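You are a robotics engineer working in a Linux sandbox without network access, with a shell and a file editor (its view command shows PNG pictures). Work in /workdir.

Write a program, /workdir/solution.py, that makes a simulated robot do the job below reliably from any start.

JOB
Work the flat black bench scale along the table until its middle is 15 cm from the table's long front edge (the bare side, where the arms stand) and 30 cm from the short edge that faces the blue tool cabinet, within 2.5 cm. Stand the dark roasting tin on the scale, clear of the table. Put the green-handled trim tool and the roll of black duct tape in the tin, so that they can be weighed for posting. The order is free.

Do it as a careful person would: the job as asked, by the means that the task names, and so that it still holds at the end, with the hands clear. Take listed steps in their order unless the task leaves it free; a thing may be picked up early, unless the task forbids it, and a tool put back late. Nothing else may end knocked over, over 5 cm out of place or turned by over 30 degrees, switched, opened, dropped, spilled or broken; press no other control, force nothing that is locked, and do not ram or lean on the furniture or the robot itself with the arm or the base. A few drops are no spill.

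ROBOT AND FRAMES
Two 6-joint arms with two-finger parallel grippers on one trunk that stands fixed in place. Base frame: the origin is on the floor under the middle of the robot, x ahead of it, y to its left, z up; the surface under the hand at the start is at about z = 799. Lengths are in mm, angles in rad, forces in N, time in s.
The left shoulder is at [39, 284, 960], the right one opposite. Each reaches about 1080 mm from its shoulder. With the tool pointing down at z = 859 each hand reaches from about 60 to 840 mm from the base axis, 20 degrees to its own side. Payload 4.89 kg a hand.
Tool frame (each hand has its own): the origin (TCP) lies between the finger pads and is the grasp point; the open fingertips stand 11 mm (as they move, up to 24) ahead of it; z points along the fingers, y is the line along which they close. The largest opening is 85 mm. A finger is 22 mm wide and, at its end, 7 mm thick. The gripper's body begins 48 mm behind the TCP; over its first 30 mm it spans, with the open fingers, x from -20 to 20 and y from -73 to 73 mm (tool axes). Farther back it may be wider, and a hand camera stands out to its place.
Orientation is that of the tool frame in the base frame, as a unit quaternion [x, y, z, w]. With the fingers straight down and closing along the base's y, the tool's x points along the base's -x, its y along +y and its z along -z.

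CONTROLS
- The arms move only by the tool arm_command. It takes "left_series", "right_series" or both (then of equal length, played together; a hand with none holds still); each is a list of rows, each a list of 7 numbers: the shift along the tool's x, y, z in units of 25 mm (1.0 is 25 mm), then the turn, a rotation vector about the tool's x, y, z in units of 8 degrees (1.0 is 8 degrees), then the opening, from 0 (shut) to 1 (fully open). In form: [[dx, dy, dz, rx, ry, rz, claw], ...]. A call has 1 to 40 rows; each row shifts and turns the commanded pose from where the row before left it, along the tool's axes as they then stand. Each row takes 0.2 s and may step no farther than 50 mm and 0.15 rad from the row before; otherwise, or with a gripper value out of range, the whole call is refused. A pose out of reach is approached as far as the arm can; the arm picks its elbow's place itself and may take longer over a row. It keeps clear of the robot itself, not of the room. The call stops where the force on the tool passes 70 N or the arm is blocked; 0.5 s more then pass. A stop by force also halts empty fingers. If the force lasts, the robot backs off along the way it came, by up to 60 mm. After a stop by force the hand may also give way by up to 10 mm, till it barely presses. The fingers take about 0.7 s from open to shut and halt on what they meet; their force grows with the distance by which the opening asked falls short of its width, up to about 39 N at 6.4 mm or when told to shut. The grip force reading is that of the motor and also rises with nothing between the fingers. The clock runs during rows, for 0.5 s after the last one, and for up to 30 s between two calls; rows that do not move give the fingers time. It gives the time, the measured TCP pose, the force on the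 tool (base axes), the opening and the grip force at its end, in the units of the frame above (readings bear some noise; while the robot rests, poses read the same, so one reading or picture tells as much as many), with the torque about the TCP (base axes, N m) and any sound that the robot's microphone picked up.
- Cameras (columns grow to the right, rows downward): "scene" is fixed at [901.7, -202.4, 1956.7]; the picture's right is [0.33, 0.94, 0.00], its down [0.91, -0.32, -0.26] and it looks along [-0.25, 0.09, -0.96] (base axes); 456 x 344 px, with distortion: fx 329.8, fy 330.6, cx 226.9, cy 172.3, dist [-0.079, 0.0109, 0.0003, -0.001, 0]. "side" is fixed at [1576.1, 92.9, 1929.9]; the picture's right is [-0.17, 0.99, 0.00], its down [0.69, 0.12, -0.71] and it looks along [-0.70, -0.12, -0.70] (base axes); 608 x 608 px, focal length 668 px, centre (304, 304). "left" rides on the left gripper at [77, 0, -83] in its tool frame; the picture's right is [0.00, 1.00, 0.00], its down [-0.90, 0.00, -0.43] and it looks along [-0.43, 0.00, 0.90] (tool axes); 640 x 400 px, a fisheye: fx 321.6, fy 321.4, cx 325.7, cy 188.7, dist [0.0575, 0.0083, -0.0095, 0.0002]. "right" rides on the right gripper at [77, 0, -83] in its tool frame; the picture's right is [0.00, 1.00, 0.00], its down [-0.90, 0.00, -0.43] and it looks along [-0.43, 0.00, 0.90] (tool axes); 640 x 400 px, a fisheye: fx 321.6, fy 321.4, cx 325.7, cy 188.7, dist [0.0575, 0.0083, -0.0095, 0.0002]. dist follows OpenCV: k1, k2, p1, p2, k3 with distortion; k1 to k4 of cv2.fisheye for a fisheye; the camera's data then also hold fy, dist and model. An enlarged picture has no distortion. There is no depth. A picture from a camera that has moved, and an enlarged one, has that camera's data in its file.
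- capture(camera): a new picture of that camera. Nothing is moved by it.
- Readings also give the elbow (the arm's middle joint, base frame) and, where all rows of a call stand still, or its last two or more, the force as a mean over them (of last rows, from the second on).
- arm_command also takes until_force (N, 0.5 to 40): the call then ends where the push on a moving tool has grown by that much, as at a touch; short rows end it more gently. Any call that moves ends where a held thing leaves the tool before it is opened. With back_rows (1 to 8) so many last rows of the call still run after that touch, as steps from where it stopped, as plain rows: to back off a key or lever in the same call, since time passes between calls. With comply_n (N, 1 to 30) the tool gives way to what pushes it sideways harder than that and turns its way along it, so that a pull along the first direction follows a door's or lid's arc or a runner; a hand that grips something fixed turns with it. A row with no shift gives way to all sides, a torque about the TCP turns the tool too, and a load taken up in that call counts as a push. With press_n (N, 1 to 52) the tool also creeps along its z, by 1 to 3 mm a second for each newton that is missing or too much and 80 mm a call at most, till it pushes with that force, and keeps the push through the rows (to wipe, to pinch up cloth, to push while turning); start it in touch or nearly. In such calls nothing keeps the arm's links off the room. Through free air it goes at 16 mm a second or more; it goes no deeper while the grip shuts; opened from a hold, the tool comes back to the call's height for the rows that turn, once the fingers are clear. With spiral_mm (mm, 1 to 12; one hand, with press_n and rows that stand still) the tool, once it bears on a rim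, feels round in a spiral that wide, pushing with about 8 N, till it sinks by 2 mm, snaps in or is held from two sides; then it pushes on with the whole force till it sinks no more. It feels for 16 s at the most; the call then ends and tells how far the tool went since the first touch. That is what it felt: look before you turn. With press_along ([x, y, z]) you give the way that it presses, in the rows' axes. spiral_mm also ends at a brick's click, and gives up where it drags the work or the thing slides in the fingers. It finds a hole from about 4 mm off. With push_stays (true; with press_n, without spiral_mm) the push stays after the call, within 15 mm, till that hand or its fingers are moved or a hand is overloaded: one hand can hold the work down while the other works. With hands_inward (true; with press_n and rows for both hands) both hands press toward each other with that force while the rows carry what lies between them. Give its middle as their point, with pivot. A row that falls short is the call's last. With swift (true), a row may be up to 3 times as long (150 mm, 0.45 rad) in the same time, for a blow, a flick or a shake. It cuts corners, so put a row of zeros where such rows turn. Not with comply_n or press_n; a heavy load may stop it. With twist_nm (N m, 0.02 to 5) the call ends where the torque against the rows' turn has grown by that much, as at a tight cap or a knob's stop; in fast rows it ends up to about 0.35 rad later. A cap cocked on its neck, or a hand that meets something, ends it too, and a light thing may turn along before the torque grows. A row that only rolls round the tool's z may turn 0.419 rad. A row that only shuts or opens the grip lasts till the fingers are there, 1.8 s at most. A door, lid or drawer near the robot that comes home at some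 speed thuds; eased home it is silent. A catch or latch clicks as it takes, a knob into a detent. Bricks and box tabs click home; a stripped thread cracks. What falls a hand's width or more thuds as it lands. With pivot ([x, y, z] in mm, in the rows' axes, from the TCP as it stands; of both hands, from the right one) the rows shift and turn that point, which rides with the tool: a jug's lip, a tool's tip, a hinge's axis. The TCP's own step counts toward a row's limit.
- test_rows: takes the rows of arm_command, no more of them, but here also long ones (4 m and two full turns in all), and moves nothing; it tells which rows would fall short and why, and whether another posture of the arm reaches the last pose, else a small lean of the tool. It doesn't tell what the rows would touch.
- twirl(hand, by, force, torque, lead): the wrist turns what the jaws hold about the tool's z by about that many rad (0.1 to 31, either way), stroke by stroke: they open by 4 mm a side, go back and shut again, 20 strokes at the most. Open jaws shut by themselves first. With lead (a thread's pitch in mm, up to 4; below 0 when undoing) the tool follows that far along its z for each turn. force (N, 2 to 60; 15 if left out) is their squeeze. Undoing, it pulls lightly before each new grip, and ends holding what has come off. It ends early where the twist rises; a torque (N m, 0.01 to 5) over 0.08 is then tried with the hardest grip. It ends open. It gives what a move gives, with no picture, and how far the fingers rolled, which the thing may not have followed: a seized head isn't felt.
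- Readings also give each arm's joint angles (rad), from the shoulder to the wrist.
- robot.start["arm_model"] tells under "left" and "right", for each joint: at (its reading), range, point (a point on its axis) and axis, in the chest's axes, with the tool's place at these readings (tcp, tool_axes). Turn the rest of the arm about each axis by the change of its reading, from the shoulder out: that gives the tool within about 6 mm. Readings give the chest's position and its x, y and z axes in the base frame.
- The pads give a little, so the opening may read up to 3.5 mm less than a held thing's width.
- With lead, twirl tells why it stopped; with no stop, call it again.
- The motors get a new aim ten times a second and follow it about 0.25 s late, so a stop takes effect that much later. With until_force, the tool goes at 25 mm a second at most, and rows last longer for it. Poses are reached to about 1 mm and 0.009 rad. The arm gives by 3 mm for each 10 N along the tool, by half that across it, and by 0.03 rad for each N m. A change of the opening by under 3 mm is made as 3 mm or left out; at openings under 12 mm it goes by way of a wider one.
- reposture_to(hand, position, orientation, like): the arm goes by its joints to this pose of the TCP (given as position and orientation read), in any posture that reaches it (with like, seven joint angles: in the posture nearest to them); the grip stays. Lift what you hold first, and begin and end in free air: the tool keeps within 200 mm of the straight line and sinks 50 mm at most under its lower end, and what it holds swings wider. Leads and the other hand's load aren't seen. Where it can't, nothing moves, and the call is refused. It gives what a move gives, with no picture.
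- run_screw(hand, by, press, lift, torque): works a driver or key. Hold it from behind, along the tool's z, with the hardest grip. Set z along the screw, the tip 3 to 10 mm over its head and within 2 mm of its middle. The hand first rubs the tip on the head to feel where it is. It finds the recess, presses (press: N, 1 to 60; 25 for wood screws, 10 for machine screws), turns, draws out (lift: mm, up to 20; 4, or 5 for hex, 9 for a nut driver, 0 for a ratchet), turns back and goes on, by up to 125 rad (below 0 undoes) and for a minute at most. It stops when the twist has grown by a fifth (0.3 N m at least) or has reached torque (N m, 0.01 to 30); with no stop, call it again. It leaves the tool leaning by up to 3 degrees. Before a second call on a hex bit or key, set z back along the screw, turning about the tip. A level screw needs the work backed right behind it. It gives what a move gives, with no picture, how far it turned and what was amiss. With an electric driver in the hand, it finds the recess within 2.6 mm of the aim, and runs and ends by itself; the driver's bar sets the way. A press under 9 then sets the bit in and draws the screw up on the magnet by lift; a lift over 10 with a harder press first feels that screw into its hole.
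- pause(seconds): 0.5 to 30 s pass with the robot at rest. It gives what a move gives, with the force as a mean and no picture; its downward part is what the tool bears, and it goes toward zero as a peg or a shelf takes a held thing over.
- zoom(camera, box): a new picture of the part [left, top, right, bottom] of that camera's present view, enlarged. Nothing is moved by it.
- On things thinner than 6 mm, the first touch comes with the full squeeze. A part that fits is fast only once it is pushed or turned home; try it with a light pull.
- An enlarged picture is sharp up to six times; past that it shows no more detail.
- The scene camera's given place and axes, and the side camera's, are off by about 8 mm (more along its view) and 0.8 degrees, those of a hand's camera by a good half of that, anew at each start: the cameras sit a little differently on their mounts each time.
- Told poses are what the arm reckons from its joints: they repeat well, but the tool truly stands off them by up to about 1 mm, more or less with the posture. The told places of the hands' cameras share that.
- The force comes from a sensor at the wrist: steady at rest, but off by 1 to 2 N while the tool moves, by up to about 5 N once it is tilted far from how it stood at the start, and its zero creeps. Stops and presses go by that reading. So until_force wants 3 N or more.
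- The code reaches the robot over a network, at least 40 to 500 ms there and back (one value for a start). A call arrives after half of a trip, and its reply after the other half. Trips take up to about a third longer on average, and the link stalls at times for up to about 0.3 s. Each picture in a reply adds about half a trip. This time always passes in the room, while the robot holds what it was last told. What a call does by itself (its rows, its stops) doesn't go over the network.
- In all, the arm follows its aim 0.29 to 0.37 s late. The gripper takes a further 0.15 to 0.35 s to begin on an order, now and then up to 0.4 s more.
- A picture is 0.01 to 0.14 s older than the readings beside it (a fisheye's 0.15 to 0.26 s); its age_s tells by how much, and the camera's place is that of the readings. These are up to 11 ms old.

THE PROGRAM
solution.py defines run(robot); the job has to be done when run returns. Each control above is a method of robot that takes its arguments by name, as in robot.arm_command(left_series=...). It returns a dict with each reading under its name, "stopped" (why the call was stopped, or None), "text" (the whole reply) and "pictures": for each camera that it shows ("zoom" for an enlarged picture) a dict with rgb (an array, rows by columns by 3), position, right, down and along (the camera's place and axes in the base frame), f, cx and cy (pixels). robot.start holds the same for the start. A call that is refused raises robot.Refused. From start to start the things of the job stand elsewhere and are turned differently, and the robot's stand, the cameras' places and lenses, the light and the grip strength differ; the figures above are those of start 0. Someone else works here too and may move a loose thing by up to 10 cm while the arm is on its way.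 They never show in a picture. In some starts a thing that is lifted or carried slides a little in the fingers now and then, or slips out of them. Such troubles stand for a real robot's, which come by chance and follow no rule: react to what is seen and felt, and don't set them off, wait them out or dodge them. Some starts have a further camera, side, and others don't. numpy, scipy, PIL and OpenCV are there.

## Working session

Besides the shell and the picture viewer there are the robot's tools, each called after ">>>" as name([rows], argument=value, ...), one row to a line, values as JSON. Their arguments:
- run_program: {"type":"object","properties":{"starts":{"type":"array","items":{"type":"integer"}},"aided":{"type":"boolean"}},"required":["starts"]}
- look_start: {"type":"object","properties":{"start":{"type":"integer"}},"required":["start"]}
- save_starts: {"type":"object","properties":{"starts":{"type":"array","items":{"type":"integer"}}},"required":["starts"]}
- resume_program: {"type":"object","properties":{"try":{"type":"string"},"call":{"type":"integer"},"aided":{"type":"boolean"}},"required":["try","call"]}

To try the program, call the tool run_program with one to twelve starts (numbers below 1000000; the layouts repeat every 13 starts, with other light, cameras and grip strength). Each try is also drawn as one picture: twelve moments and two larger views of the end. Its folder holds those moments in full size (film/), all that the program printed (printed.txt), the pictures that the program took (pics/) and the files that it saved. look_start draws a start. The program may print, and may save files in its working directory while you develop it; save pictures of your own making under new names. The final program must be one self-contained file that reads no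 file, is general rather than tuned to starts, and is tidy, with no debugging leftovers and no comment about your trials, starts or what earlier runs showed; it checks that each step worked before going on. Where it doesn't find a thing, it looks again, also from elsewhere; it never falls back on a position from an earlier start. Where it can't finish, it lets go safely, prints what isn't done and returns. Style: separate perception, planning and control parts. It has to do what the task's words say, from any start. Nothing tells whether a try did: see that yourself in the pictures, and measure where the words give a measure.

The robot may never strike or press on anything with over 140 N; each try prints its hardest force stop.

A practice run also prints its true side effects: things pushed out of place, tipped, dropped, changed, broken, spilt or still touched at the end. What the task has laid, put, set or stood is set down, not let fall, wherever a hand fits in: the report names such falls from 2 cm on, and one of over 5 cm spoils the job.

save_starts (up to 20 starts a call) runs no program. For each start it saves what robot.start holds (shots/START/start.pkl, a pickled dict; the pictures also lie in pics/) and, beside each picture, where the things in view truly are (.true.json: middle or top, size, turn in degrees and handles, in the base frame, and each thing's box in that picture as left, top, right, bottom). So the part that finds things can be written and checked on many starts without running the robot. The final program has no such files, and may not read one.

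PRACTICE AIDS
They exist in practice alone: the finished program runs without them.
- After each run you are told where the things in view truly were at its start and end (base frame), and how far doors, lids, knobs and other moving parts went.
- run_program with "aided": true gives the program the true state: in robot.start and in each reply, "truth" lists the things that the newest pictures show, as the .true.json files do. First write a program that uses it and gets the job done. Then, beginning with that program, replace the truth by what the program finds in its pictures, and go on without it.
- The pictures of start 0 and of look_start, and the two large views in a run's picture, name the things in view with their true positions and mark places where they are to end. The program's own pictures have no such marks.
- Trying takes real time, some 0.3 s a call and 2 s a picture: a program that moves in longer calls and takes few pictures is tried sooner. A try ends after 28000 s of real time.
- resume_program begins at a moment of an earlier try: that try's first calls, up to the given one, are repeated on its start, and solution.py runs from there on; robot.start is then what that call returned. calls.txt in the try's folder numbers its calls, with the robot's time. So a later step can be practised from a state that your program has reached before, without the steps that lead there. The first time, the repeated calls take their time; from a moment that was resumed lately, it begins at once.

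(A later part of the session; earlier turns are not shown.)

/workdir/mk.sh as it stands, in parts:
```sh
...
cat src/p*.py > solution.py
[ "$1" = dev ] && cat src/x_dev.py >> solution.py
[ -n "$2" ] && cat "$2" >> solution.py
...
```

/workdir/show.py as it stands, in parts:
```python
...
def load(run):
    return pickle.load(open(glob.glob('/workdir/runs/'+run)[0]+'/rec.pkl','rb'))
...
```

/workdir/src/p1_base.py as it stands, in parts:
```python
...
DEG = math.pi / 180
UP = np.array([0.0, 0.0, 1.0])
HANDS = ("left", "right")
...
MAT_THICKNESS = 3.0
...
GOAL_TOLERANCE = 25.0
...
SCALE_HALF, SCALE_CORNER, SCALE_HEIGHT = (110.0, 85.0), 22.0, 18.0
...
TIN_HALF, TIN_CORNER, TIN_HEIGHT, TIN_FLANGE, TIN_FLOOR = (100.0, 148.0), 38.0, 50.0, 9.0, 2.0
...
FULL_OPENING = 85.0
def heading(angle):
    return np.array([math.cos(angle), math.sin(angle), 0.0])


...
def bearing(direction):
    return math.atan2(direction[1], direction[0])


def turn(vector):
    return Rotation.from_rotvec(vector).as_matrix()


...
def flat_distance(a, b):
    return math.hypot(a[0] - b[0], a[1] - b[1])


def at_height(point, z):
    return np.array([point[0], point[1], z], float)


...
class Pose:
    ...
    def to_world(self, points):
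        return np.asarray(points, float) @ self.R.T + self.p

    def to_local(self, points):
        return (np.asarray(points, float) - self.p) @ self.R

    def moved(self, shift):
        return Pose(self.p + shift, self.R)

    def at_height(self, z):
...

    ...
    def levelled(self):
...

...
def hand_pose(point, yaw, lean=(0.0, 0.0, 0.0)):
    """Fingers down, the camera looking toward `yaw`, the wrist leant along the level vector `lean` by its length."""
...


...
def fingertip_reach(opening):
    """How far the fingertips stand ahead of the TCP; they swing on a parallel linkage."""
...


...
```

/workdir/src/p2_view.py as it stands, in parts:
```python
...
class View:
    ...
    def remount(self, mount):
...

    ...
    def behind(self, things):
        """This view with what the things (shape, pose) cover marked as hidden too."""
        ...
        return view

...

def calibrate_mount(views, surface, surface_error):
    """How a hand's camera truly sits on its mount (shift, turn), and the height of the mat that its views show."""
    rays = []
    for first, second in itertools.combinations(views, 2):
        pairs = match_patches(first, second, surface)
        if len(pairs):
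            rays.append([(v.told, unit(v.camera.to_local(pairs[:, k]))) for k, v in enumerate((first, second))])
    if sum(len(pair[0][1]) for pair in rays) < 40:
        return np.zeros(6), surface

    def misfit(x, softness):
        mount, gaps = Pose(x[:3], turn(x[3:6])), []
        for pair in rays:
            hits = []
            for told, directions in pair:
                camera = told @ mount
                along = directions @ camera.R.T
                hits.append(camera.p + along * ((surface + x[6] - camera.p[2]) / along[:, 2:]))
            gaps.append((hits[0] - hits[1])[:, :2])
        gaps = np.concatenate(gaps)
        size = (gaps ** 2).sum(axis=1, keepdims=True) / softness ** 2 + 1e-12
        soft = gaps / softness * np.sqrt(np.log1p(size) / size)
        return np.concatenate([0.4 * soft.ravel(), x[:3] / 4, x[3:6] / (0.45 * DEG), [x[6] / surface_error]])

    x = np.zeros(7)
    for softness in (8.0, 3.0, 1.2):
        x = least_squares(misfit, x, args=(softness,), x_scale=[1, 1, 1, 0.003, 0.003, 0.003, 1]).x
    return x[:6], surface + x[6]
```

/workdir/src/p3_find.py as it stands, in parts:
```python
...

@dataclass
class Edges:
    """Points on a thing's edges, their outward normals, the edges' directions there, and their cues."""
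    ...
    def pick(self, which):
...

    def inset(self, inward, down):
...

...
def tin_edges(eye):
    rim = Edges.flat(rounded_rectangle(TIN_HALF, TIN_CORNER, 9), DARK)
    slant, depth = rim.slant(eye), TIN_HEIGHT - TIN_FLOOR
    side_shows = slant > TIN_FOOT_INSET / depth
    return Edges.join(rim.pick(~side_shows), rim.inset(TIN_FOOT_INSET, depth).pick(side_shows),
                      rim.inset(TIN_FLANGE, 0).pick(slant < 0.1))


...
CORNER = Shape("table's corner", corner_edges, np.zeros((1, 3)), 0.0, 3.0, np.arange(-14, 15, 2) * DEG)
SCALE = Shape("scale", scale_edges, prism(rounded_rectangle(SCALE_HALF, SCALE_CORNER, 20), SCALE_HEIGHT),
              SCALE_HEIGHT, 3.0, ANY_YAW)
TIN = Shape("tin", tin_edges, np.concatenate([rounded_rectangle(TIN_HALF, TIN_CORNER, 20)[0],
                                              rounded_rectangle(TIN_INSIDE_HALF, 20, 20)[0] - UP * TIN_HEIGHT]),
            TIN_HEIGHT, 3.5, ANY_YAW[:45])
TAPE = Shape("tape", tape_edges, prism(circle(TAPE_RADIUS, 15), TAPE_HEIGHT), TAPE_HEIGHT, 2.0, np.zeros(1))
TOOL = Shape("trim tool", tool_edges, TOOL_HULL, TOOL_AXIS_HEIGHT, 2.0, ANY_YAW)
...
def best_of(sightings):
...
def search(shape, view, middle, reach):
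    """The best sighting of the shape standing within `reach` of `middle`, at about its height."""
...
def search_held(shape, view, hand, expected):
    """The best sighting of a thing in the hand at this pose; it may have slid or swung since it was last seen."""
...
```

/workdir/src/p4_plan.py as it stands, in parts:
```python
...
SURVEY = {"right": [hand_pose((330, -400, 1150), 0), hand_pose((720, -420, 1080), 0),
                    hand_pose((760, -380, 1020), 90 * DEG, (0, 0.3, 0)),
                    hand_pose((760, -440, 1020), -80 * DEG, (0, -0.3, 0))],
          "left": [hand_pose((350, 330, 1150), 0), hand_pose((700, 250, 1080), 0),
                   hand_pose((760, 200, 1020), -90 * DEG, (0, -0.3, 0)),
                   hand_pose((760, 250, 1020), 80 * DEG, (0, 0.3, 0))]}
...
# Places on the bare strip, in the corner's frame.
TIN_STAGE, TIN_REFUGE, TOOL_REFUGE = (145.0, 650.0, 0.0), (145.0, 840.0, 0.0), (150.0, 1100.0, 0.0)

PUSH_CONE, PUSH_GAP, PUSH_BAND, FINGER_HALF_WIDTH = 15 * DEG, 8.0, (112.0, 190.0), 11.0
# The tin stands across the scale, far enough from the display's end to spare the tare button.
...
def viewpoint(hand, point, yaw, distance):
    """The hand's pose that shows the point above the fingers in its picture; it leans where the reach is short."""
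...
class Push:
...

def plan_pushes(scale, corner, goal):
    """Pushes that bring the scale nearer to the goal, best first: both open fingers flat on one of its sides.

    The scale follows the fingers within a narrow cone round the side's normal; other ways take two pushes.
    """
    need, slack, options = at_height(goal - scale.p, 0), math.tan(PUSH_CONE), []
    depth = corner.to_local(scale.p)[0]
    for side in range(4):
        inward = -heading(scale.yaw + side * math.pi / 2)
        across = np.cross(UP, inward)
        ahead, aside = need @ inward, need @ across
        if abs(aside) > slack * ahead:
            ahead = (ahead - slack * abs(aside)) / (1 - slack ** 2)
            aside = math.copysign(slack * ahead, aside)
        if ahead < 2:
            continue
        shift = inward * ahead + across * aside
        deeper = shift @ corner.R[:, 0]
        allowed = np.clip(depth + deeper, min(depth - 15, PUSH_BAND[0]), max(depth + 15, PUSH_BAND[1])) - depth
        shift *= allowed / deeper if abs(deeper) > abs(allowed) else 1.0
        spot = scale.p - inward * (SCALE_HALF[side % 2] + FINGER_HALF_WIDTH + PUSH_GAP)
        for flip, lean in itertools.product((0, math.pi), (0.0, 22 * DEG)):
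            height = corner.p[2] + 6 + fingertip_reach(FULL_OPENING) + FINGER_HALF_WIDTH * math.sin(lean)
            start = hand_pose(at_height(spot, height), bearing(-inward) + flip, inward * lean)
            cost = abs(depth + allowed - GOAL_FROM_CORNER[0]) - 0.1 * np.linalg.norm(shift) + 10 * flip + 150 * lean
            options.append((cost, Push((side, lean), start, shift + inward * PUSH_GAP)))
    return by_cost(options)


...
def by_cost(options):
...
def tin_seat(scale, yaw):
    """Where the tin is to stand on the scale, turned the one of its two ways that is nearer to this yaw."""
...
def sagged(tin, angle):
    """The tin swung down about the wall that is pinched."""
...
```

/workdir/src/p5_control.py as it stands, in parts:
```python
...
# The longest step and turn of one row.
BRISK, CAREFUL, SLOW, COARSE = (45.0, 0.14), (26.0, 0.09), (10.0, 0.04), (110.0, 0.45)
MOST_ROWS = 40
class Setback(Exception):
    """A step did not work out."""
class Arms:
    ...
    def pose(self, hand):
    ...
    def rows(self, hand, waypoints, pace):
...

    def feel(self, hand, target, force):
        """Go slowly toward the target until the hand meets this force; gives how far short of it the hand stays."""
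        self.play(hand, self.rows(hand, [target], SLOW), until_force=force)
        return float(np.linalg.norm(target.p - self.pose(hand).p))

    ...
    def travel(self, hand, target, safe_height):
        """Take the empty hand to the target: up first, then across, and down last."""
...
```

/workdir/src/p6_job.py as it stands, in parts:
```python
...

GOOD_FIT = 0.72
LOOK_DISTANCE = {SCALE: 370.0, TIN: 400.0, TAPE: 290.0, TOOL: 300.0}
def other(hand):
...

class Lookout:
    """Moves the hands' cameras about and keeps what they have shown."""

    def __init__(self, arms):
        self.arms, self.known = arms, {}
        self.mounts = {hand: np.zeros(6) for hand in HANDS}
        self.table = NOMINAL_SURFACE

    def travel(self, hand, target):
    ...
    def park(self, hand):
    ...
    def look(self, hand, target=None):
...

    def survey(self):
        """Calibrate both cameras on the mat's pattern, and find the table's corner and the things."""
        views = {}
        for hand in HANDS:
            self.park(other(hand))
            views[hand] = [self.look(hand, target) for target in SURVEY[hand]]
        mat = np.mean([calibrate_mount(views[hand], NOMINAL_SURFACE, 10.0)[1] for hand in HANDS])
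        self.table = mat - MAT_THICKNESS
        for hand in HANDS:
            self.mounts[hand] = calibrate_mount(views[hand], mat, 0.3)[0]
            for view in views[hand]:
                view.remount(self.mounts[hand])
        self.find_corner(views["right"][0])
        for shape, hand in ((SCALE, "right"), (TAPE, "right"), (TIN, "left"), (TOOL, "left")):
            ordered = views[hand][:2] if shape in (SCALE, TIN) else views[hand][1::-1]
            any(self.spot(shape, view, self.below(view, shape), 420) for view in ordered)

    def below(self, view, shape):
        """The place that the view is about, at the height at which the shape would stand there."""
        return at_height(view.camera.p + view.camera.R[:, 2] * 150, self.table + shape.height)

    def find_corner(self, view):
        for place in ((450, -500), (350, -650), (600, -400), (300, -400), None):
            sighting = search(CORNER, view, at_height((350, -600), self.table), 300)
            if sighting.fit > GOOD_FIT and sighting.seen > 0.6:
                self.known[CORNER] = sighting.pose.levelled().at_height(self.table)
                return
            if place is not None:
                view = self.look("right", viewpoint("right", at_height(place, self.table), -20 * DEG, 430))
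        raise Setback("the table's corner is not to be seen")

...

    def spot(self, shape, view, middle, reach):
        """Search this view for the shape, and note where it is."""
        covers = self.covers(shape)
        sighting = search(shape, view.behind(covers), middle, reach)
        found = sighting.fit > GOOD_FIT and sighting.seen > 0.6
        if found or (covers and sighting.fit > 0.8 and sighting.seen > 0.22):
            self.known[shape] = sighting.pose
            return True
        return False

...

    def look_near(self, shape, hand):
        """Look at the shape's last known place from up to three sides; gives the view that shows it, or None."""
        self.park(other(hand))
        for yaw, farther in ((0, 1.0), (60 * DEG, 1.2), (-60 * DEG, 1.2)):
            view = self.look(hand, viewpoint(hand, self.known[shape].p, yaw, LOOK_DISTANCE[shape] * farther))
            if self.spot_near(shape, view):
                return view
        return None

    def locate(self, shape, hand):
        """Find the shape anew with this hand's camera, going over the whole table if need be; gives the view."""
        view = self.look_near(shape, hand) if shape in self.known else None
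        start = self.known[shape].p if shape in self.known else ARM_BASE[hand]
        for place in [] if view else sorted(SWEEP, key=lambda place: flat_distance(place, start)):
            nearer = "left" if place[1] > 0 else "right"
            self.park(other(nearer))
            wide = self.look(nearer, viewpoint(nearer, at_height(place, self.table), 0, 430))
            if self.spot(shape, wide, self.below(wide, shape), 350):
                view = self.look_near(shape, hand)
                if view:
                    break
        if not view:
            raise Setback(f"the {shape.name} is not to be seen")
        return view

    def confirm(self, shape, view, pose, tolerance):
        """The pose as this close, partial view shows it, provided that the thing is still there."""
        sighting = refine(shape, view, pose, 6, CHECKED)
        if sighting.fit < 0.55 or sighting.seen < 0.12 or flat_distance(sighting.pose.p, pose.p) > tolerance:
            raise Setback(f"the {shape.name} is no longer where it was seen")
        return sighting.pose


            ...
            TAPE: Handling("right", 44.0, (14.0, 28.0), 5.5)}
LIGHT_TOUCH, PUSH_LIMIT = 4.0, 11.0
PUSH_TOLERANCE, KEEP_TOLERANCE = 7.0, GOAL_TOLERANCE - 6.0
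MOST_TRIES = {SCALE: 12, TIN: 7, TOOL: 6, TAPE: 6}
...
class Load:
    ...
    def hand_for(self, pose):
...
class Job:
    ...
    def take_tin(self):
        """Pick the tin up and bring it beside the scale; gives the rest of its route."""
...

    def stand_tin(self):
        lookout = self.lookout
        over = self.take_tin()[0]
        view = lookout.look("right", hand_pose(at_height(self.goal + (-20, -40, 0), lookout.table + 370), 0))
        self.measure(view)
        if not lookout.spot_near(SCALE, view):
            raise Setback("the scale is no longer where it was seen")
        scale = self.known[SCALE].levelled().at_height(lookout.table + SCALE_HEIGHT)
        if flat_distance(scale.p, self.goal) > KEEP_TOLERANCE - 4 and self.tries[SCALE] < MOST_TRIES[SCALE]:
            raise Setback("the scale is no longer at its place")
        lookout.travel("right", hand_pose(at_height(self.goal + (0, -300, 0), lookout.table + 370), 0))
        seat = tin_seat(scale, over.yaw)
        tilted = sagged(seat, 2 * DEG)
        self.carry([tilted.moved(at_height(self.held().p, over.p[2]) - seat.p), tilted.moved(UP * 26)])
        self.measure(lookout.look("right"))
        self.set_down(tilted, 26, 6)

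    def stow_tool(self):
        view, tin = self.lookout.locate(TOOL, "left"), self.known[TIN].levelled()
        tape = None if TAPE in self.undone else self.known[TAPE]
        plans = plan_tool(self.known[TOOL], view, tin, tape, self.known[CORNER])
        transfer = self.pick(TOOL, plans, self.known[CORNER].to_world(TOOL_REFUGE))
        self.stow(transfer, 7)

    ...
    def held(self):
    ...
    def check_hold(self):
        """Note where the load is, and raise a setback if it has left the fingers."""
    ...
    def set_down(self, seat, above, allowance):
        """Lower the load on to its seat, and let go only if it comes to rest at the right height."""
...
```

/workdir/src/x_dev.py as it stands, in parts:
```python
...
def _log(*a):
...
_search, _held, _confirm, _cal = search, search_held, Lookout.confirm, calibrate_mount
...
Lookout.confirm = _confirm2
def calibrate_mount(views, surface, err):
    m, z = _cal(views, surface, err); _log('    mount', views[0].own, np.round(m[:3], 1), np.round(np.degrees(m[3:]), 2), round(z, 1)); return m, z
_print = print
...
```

```bash
cd /workdir && python3 - <<'EOF'
import re
def sub(f,a,b,n=1):
    s=open(f).read(); assert s.count(a)>=1,(f,a); assert n==0 or s.count(a)==n,(f,a,s.count(a)); open(f,'w').write(s.replace(a,b))
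def between(f,a,b,new):
    s=open(f).read(); i=s.index(a); j=s.index(b,i); open(f,'w').write(s[:i]+new+s[j:])
# calibration with known plane
f='src/p2_view.py'
sub(f,'''def calibrate_mount(views, surface, surface_error):
    """How a hand's camera truly sits on its mount (shift, turn), and the height of the mat that its views show."""''',
'''def calibrate_mount(views, surface):
    """How a hand's camera truly sits on its mount (shift, turn), from its views of a patterned, level surface."""''')
sub(f,"return np.zeros(6), surface","return np.zeros(6)")
sub(f,"turn(x[3:6])), []","turn(x[3:])), []")
sub(f,"(surface + x[6] - camera.p[2])","(surface - camera.p[2])")
sub(f,"x[3:6] / (0.45 * DEG), [x[6] / surface_error]])","x[3:] / (0.45 * DEG)])")
sub(f,"x = np.zeros(7)","x = np.zeros(6)")
sub(f,"0.003, 0.003, 0.003, 1]).x","0.003, 0.003, 0.003]).x")
sub(f,"return x[:6], surface + x[6]","return x")
f='src/p3_find.py'
sub(f,"rim.inset(TIN_FLANGE, 0).pick(slant < 0.1))","rim.inset(TIN_FLANGE, 0).pick((-1.5 < slant) & (slant < 0.1)))")
f='src/p4_plan.py'
sub(f,"PUSH_CONE, PUSH_GAP, PUSH_BAND, FINGER_HALF_WIDTH = 15 * DEG, 8.0, (112.0, 190.0), 11.0","PUSH_GAP, PUSH_BAND, FINGER_HALF_WIDTH = 8.0, (112.0, 190.0), 11.0")
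between(f,"def plan_pushes","@dataclass\nclass Transfer",'''def plan_pushes(scale, corner, goal):
    """Straight pushes that bring the scale nearer to the goal, best first: both open fingers flat on one side.

    A push is cut short where the scale would leave the bare strip between the front edge and the mat.
    """
    depth, options = corner.to_local(scale.p)[0], []
    for side in range(4):
        inward = -heading(scale.yaw + side * math.pi / 2)
        length, deeper = (goal - scale.p) @ inward, inward @ corner.R[:, 0]
        room = max(15.0, PUSH_BAND[1] - depth if deeper > 0 else depth - PUSH_BAND[0])
        length = min(length, room / max(abs(deeper), 0.01))
        spot = scale.p - inward * (SCALE_HALF[side % 2] + FINGER_HALF_WIDTH + PUSH_GAP)
        for flip, lean in itertools.product((0, math.pi), (0.0, 22 * DEG)) if length > 2 else ():
            height = corner.p[2] + 6 + fingertip_reach(FULL_OPENING) + FINGER_HALF_WIDTH * math.sin(lean)
            start = hand_pose(at_height(spot, height), bearing(-inward) + flip, inward * lean)
            options.append((10 * flip + 150 * lean - length, Push((side, lean), start, inward * (length + PUSH_GAP))))
    return by_cost(options)


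''')
sub(f,"TIN_STAGE, TIN_REFUGE, TOOL_REFUGE = (145.0, 650.0, 0.0), (145.0, 840.0, 0.0), (150.0, 1100.0, 0.0)",
"TOUCH_SPOT, TIN_STAGE = (80.0, 90.0, 0.0), (145.0, 650.0, 0.0)\nTIN_REFUGE, TOOL_REFUGE = (145.0, 840.0, 0.0), (150.0, 1100.0, 0.0)")
f='src/p5_control.py'
sub(f,"BRISK, CAREFUL, SLOW, COARSE = (45.0, 0.14), (26.0, 0.09), (10.0, 0.04), (110.0, 0.45)","COARSE, BRISK, CAREFUL, SLOW, GENTLE = (110.0, 0.45), (45.0, 0.14), (26.0, 0.09), (10.0, 0.04), (3.0, 0.02)")
sub(f,"def feel(self, hand, target, force):","def feel(self, hand, target, force, pace=GENTLE):")
sub(f,"self.rows(hand, [target], SLOW), until_force=force)","self.rows(hand, [target], pace), until_force=force)")
f='src/p6_job.py'
between(f,"    def survey(self):","    def below",'''    def survey(self):
        """Feel the table's height, calibrate both cameras on the mat's pattern, and find the corner and the things."""
        views = {}
        for hand in HANDS:
            self.park(other(hand))
            views[hand] = [self.look(hand, target) for target in SURVEY[hand]]
        self.find_corner(views["right"][0])
        self.touch_table()
        for hand in HANDS:
            self.mounts[hand] = calibrate_mount(views[hand], self.table + MAT_THICKNESS)
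            for view in views[hand]:
                view.remount(self.mounts[hand])
        self.find_corner(views["right"][0])
        for shape, hand in ((SCALE, "right"), (TAPE, "right"), (TIN, "left"), (TOOL, "left")):
            ordered = views[hand][:2] if shape in (SCALE, TIN) else views[hand][1::-1]
            any(self.spot(shape, view, below(view), 420) for view in ordered)

    def touch_table(self):
        spot = hand_pose(self.known[CORNER].to_world(TOUCH_SPOT) + UP * fingertip_reach(FULL_OPENING), 0)
        self.travel("right", spot.moved(UP * 45))
        if self.arms.feel("right", spot.moved(-UP * 40), LIGHT_TOUCH) < 3:
            raise Setback("the table's top is not to be felt")
        self.table = self.arms.pose("right").p[2] - fingertip_reach(FULL_OPENING)

''')
between(f,"    def below","    def find_corner","")
sub(f,'''class Lookout:''','''def below(view):
    """The place that the view is about."""
    return view.camera.p + view.camera.R[:, 2] * 150


class Lookout:''')
between(f,"    def spot(self","    def look_near",'''    def spot(self, shape, view, place, reach):
        """Search this view for the shape, standing on the table or on the scale near this place, and note its pose."""
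        covers = self.covers(shape)
        view = view.behind(covers)
        on_scale = shape is not SCALE and SCALE in self.known and flat_distance(place, self.known[SCALE].p) < 200
        sighting = best_of([search(shape, view, at_height(place, self.table + rise + shape.height), reach)
                            for rise in ((0, SCALE_HEIGHT) if on_scale else (0,))])
        found = sighting.fit > GOOD_FIT and sighting.seen > 0.6
        if found or (covers and sighting.fit > 0.8 and sighting.seen > 0.22):
            self.known[shape] = sighting.pose
            return True
        return False

    def spot_near(self, shape, view):
        """Search the view round the shape's last known place, first closely and then widely."""
        return any(self.spot(shape, view, self.known[shape].p, reach) for reach in (30, 190))

''')
sub(f,"self.below(wide, shape), 350","below(wide), 350")
sub(f,"GOOD_FIT = 0.72","GOOD_FIT, LIGHT_TOUCH = 0.72, 4.0")
sub(f,"LIGHT_TOUCH, PUSH_LIMIT = 4.0, 11.0\nPUSH_TOLERANCE, KEEP_TOLERANCE = 7.0, GOAL_TOLERANCE - 6.0","PUSH_LIMIT, PUSH_TOLERANCE, KEEP_TOLERANCE = 30.0, 7.0, GOAL_TOLERANCE - 6.0")
sub(f,"sighting.fit < 0.55 or sighting.seen < 0.12","sighting.fit < 0.5 or sighting.seen < 0.12")
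between(f,"    def stand_tin","    def stow_tool",'''    def stand_tin(self):
        lookout, scale = self.lookout, self.known[SCALE].levelled()
        over = self.take_tin()[0]
        lookout.confirm(SCALE, lookout.look("right", viewpoint("right", scale.p, 0, LOOK_DISTANCE[SCALE])), scale, 6)
        lookout.park("right")
        search_held(TIN, lookout.look("left"), self.arms.pose("left"), self.held())
        seat = sagged(tin_seat(scale.at_height(lookout.table + SCALE_HEIGHT), over.yaw), 2 * DEG)
        short = self.arms.feel("left", self.load.hand_for(seat.at_height(self.held().p[2])), LIGHT_TOUCH, SLOW)
        self.check_hold()
        if short > 8:
            raise Setback("the tin met something on its way")
        search_held(TIN, lookout.look("left"), self.arms.pose("left"), self.held())
        self.set_down(seat, 26, 25)

''')
f='src/x_dev.py'
sub(f,'''def calibrate_mount(views, surface, err):
    m, z = _cal(views, surface, err); _log('    mount', views[0].own, np.round(m[:3], 1), np.round(np.degrees(m[3:]), 2), round(z, 1)); return m, z''',
'''def calibrate_mount(views, surface):
    m = _cal(views, surface); _log('    mount', views[0].own, np.round(m[:3], 1), np.round(np.degrees(m[3:]), 2), round(surface, 1)); return m''')
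EOF
cat > ed.py <<'EOF'
def sub(f,a,b,n=1):
    f='/workdir/src/'+f
    s=open(f).read(); assert s.count(a)>=1,(f,a); assert n==0 or s.count(a)==n,(f,a,s.count(a)); open(f,'w').write(s.replace(a,b))
def between(f,a,b,new):
    f='/workdir/src/'+f
    s=open(f).read(); i=s.index(a); j=s.index(b,i) if b else len(s); open(f,'w').write(s[:i]+new+s[j:])
EOF
./mk.sh dev
```

```text
1432 solution.py
```

>>> run_program(starts=[0], aided=true)

```text
start 0: the program ran to its end; ended at 469 s after 239 calls; force stops 0; side effects: none; picture: runs/009_start0/film.png
truly, at the start (base frame, mm): bench scale middle [463.0, -154.0, 806.0], turned -65.0 degrees; bare table strip top [425.0, 200.0, 797.0], turned -90.0 degrees; roasting tin middle [362.0, 302.0, 822.0], turned -86.0 degrees; bench scale pan top [479.0, -146.0, 815.0], turned -65.0 degrees; trim clip tool middle [736.0, 248.0, 813.0], turned -90.0 degrees; duct tape roll middle [843.0, -449.0, 824.0], turned -90.0 degrees; bench scale tare button middle [408.0, -240.0, 816.0], slid to -0.0 (shut 0.0, open 2.0); near third captive bolt middle [700.0, -270.0, 842.0], slid to -0.0 (shut 0.0, open 10.0); near second captive bolt middle [684.0, -168.0, 842.0], slid to -0.0 (shut 0.0, open 10.0); rail bolt middle [735.0, -255.0, 853.0], turned -90.0 degrees; rail bolt middle [720.0, -148.0, 853.0], turned -90.0 degrees; port gasket middle [747.0, -193.0, 869.0], turned -90.0 degrees; port gasket middle [762.0, -295.0, 869.0], turned -90.0 degrees; near right captive bolt middle [742.0, -366.0, 849.0], slid to -0.0 (shut 0.0, open 10.0); oil-stained paper wad middle [752.0, -293.0, 832.0]; port gasket middle [731.0, -88.0, 869.0], turned -90.0 degrees
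truly, at the end (base frame, mm): bench scale middle [428.0, -296.0, 806.0], turned -65.0 degrees; bare table strip top [425.0, 200.0, 797.0], turned -90.0 degrees; roasting tin middle [453.0, -286.0, 840.0], turned -65.0 degrees; bench scale pan top [445.0, -288.0, 815.0], turned -65.0 degrees; trim clip tool middle [424.0, -296.0, 832.0], turned 158.0 degrees; duct tape roll middle [499.0, -337.0, 843.0], turned -106.0 degrees; bench scale tare button middle [374.0, -382.0, 816.0], slid to -0.0 (shut 0.0, open 2.0)
truly, parts that move: bench scale tare button slides from 0 (shut) to 2 (open) mm: -0 at the start, -0 to -0 on the way, -0 at the end; near third captive bolt slides from 0 (shut) to 10 (open) mm: -0 at the start, -0 to -0 on the way, -0 at the end; near second captive bolt slides from 0 (shut) to 10 (open) mm: -0 at the start, -0 to -0 on the way, -0 at the end; near right captive bolt slides from 0 (shut) to 10 (open) mm: -0 at the start, -0 to -0 on the way, -0 at the end; near left captive bolt slides from 0 (shut) to 10 (open) mm: -0 at the start, -0 to -0 on the way, -0 at the end; pliers handle turns from 0 (shut) to 22 (open) degrees: -0 at the start, -0 to -0 on the way, -0 at the end; lockout tail cap turns from 0 (shut) to 90 (open) degrees: 0 at the start, 0 to 0 on the way, 0 at the end; telescopic handle slides from 0 (shut) to 70 (open) mm: -0 at the start, -0 to -0 on the way, -0 at the end
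Looking again: the tin met something on its way.
Looking again: the tape did not come to rest where it should.
Done.
```

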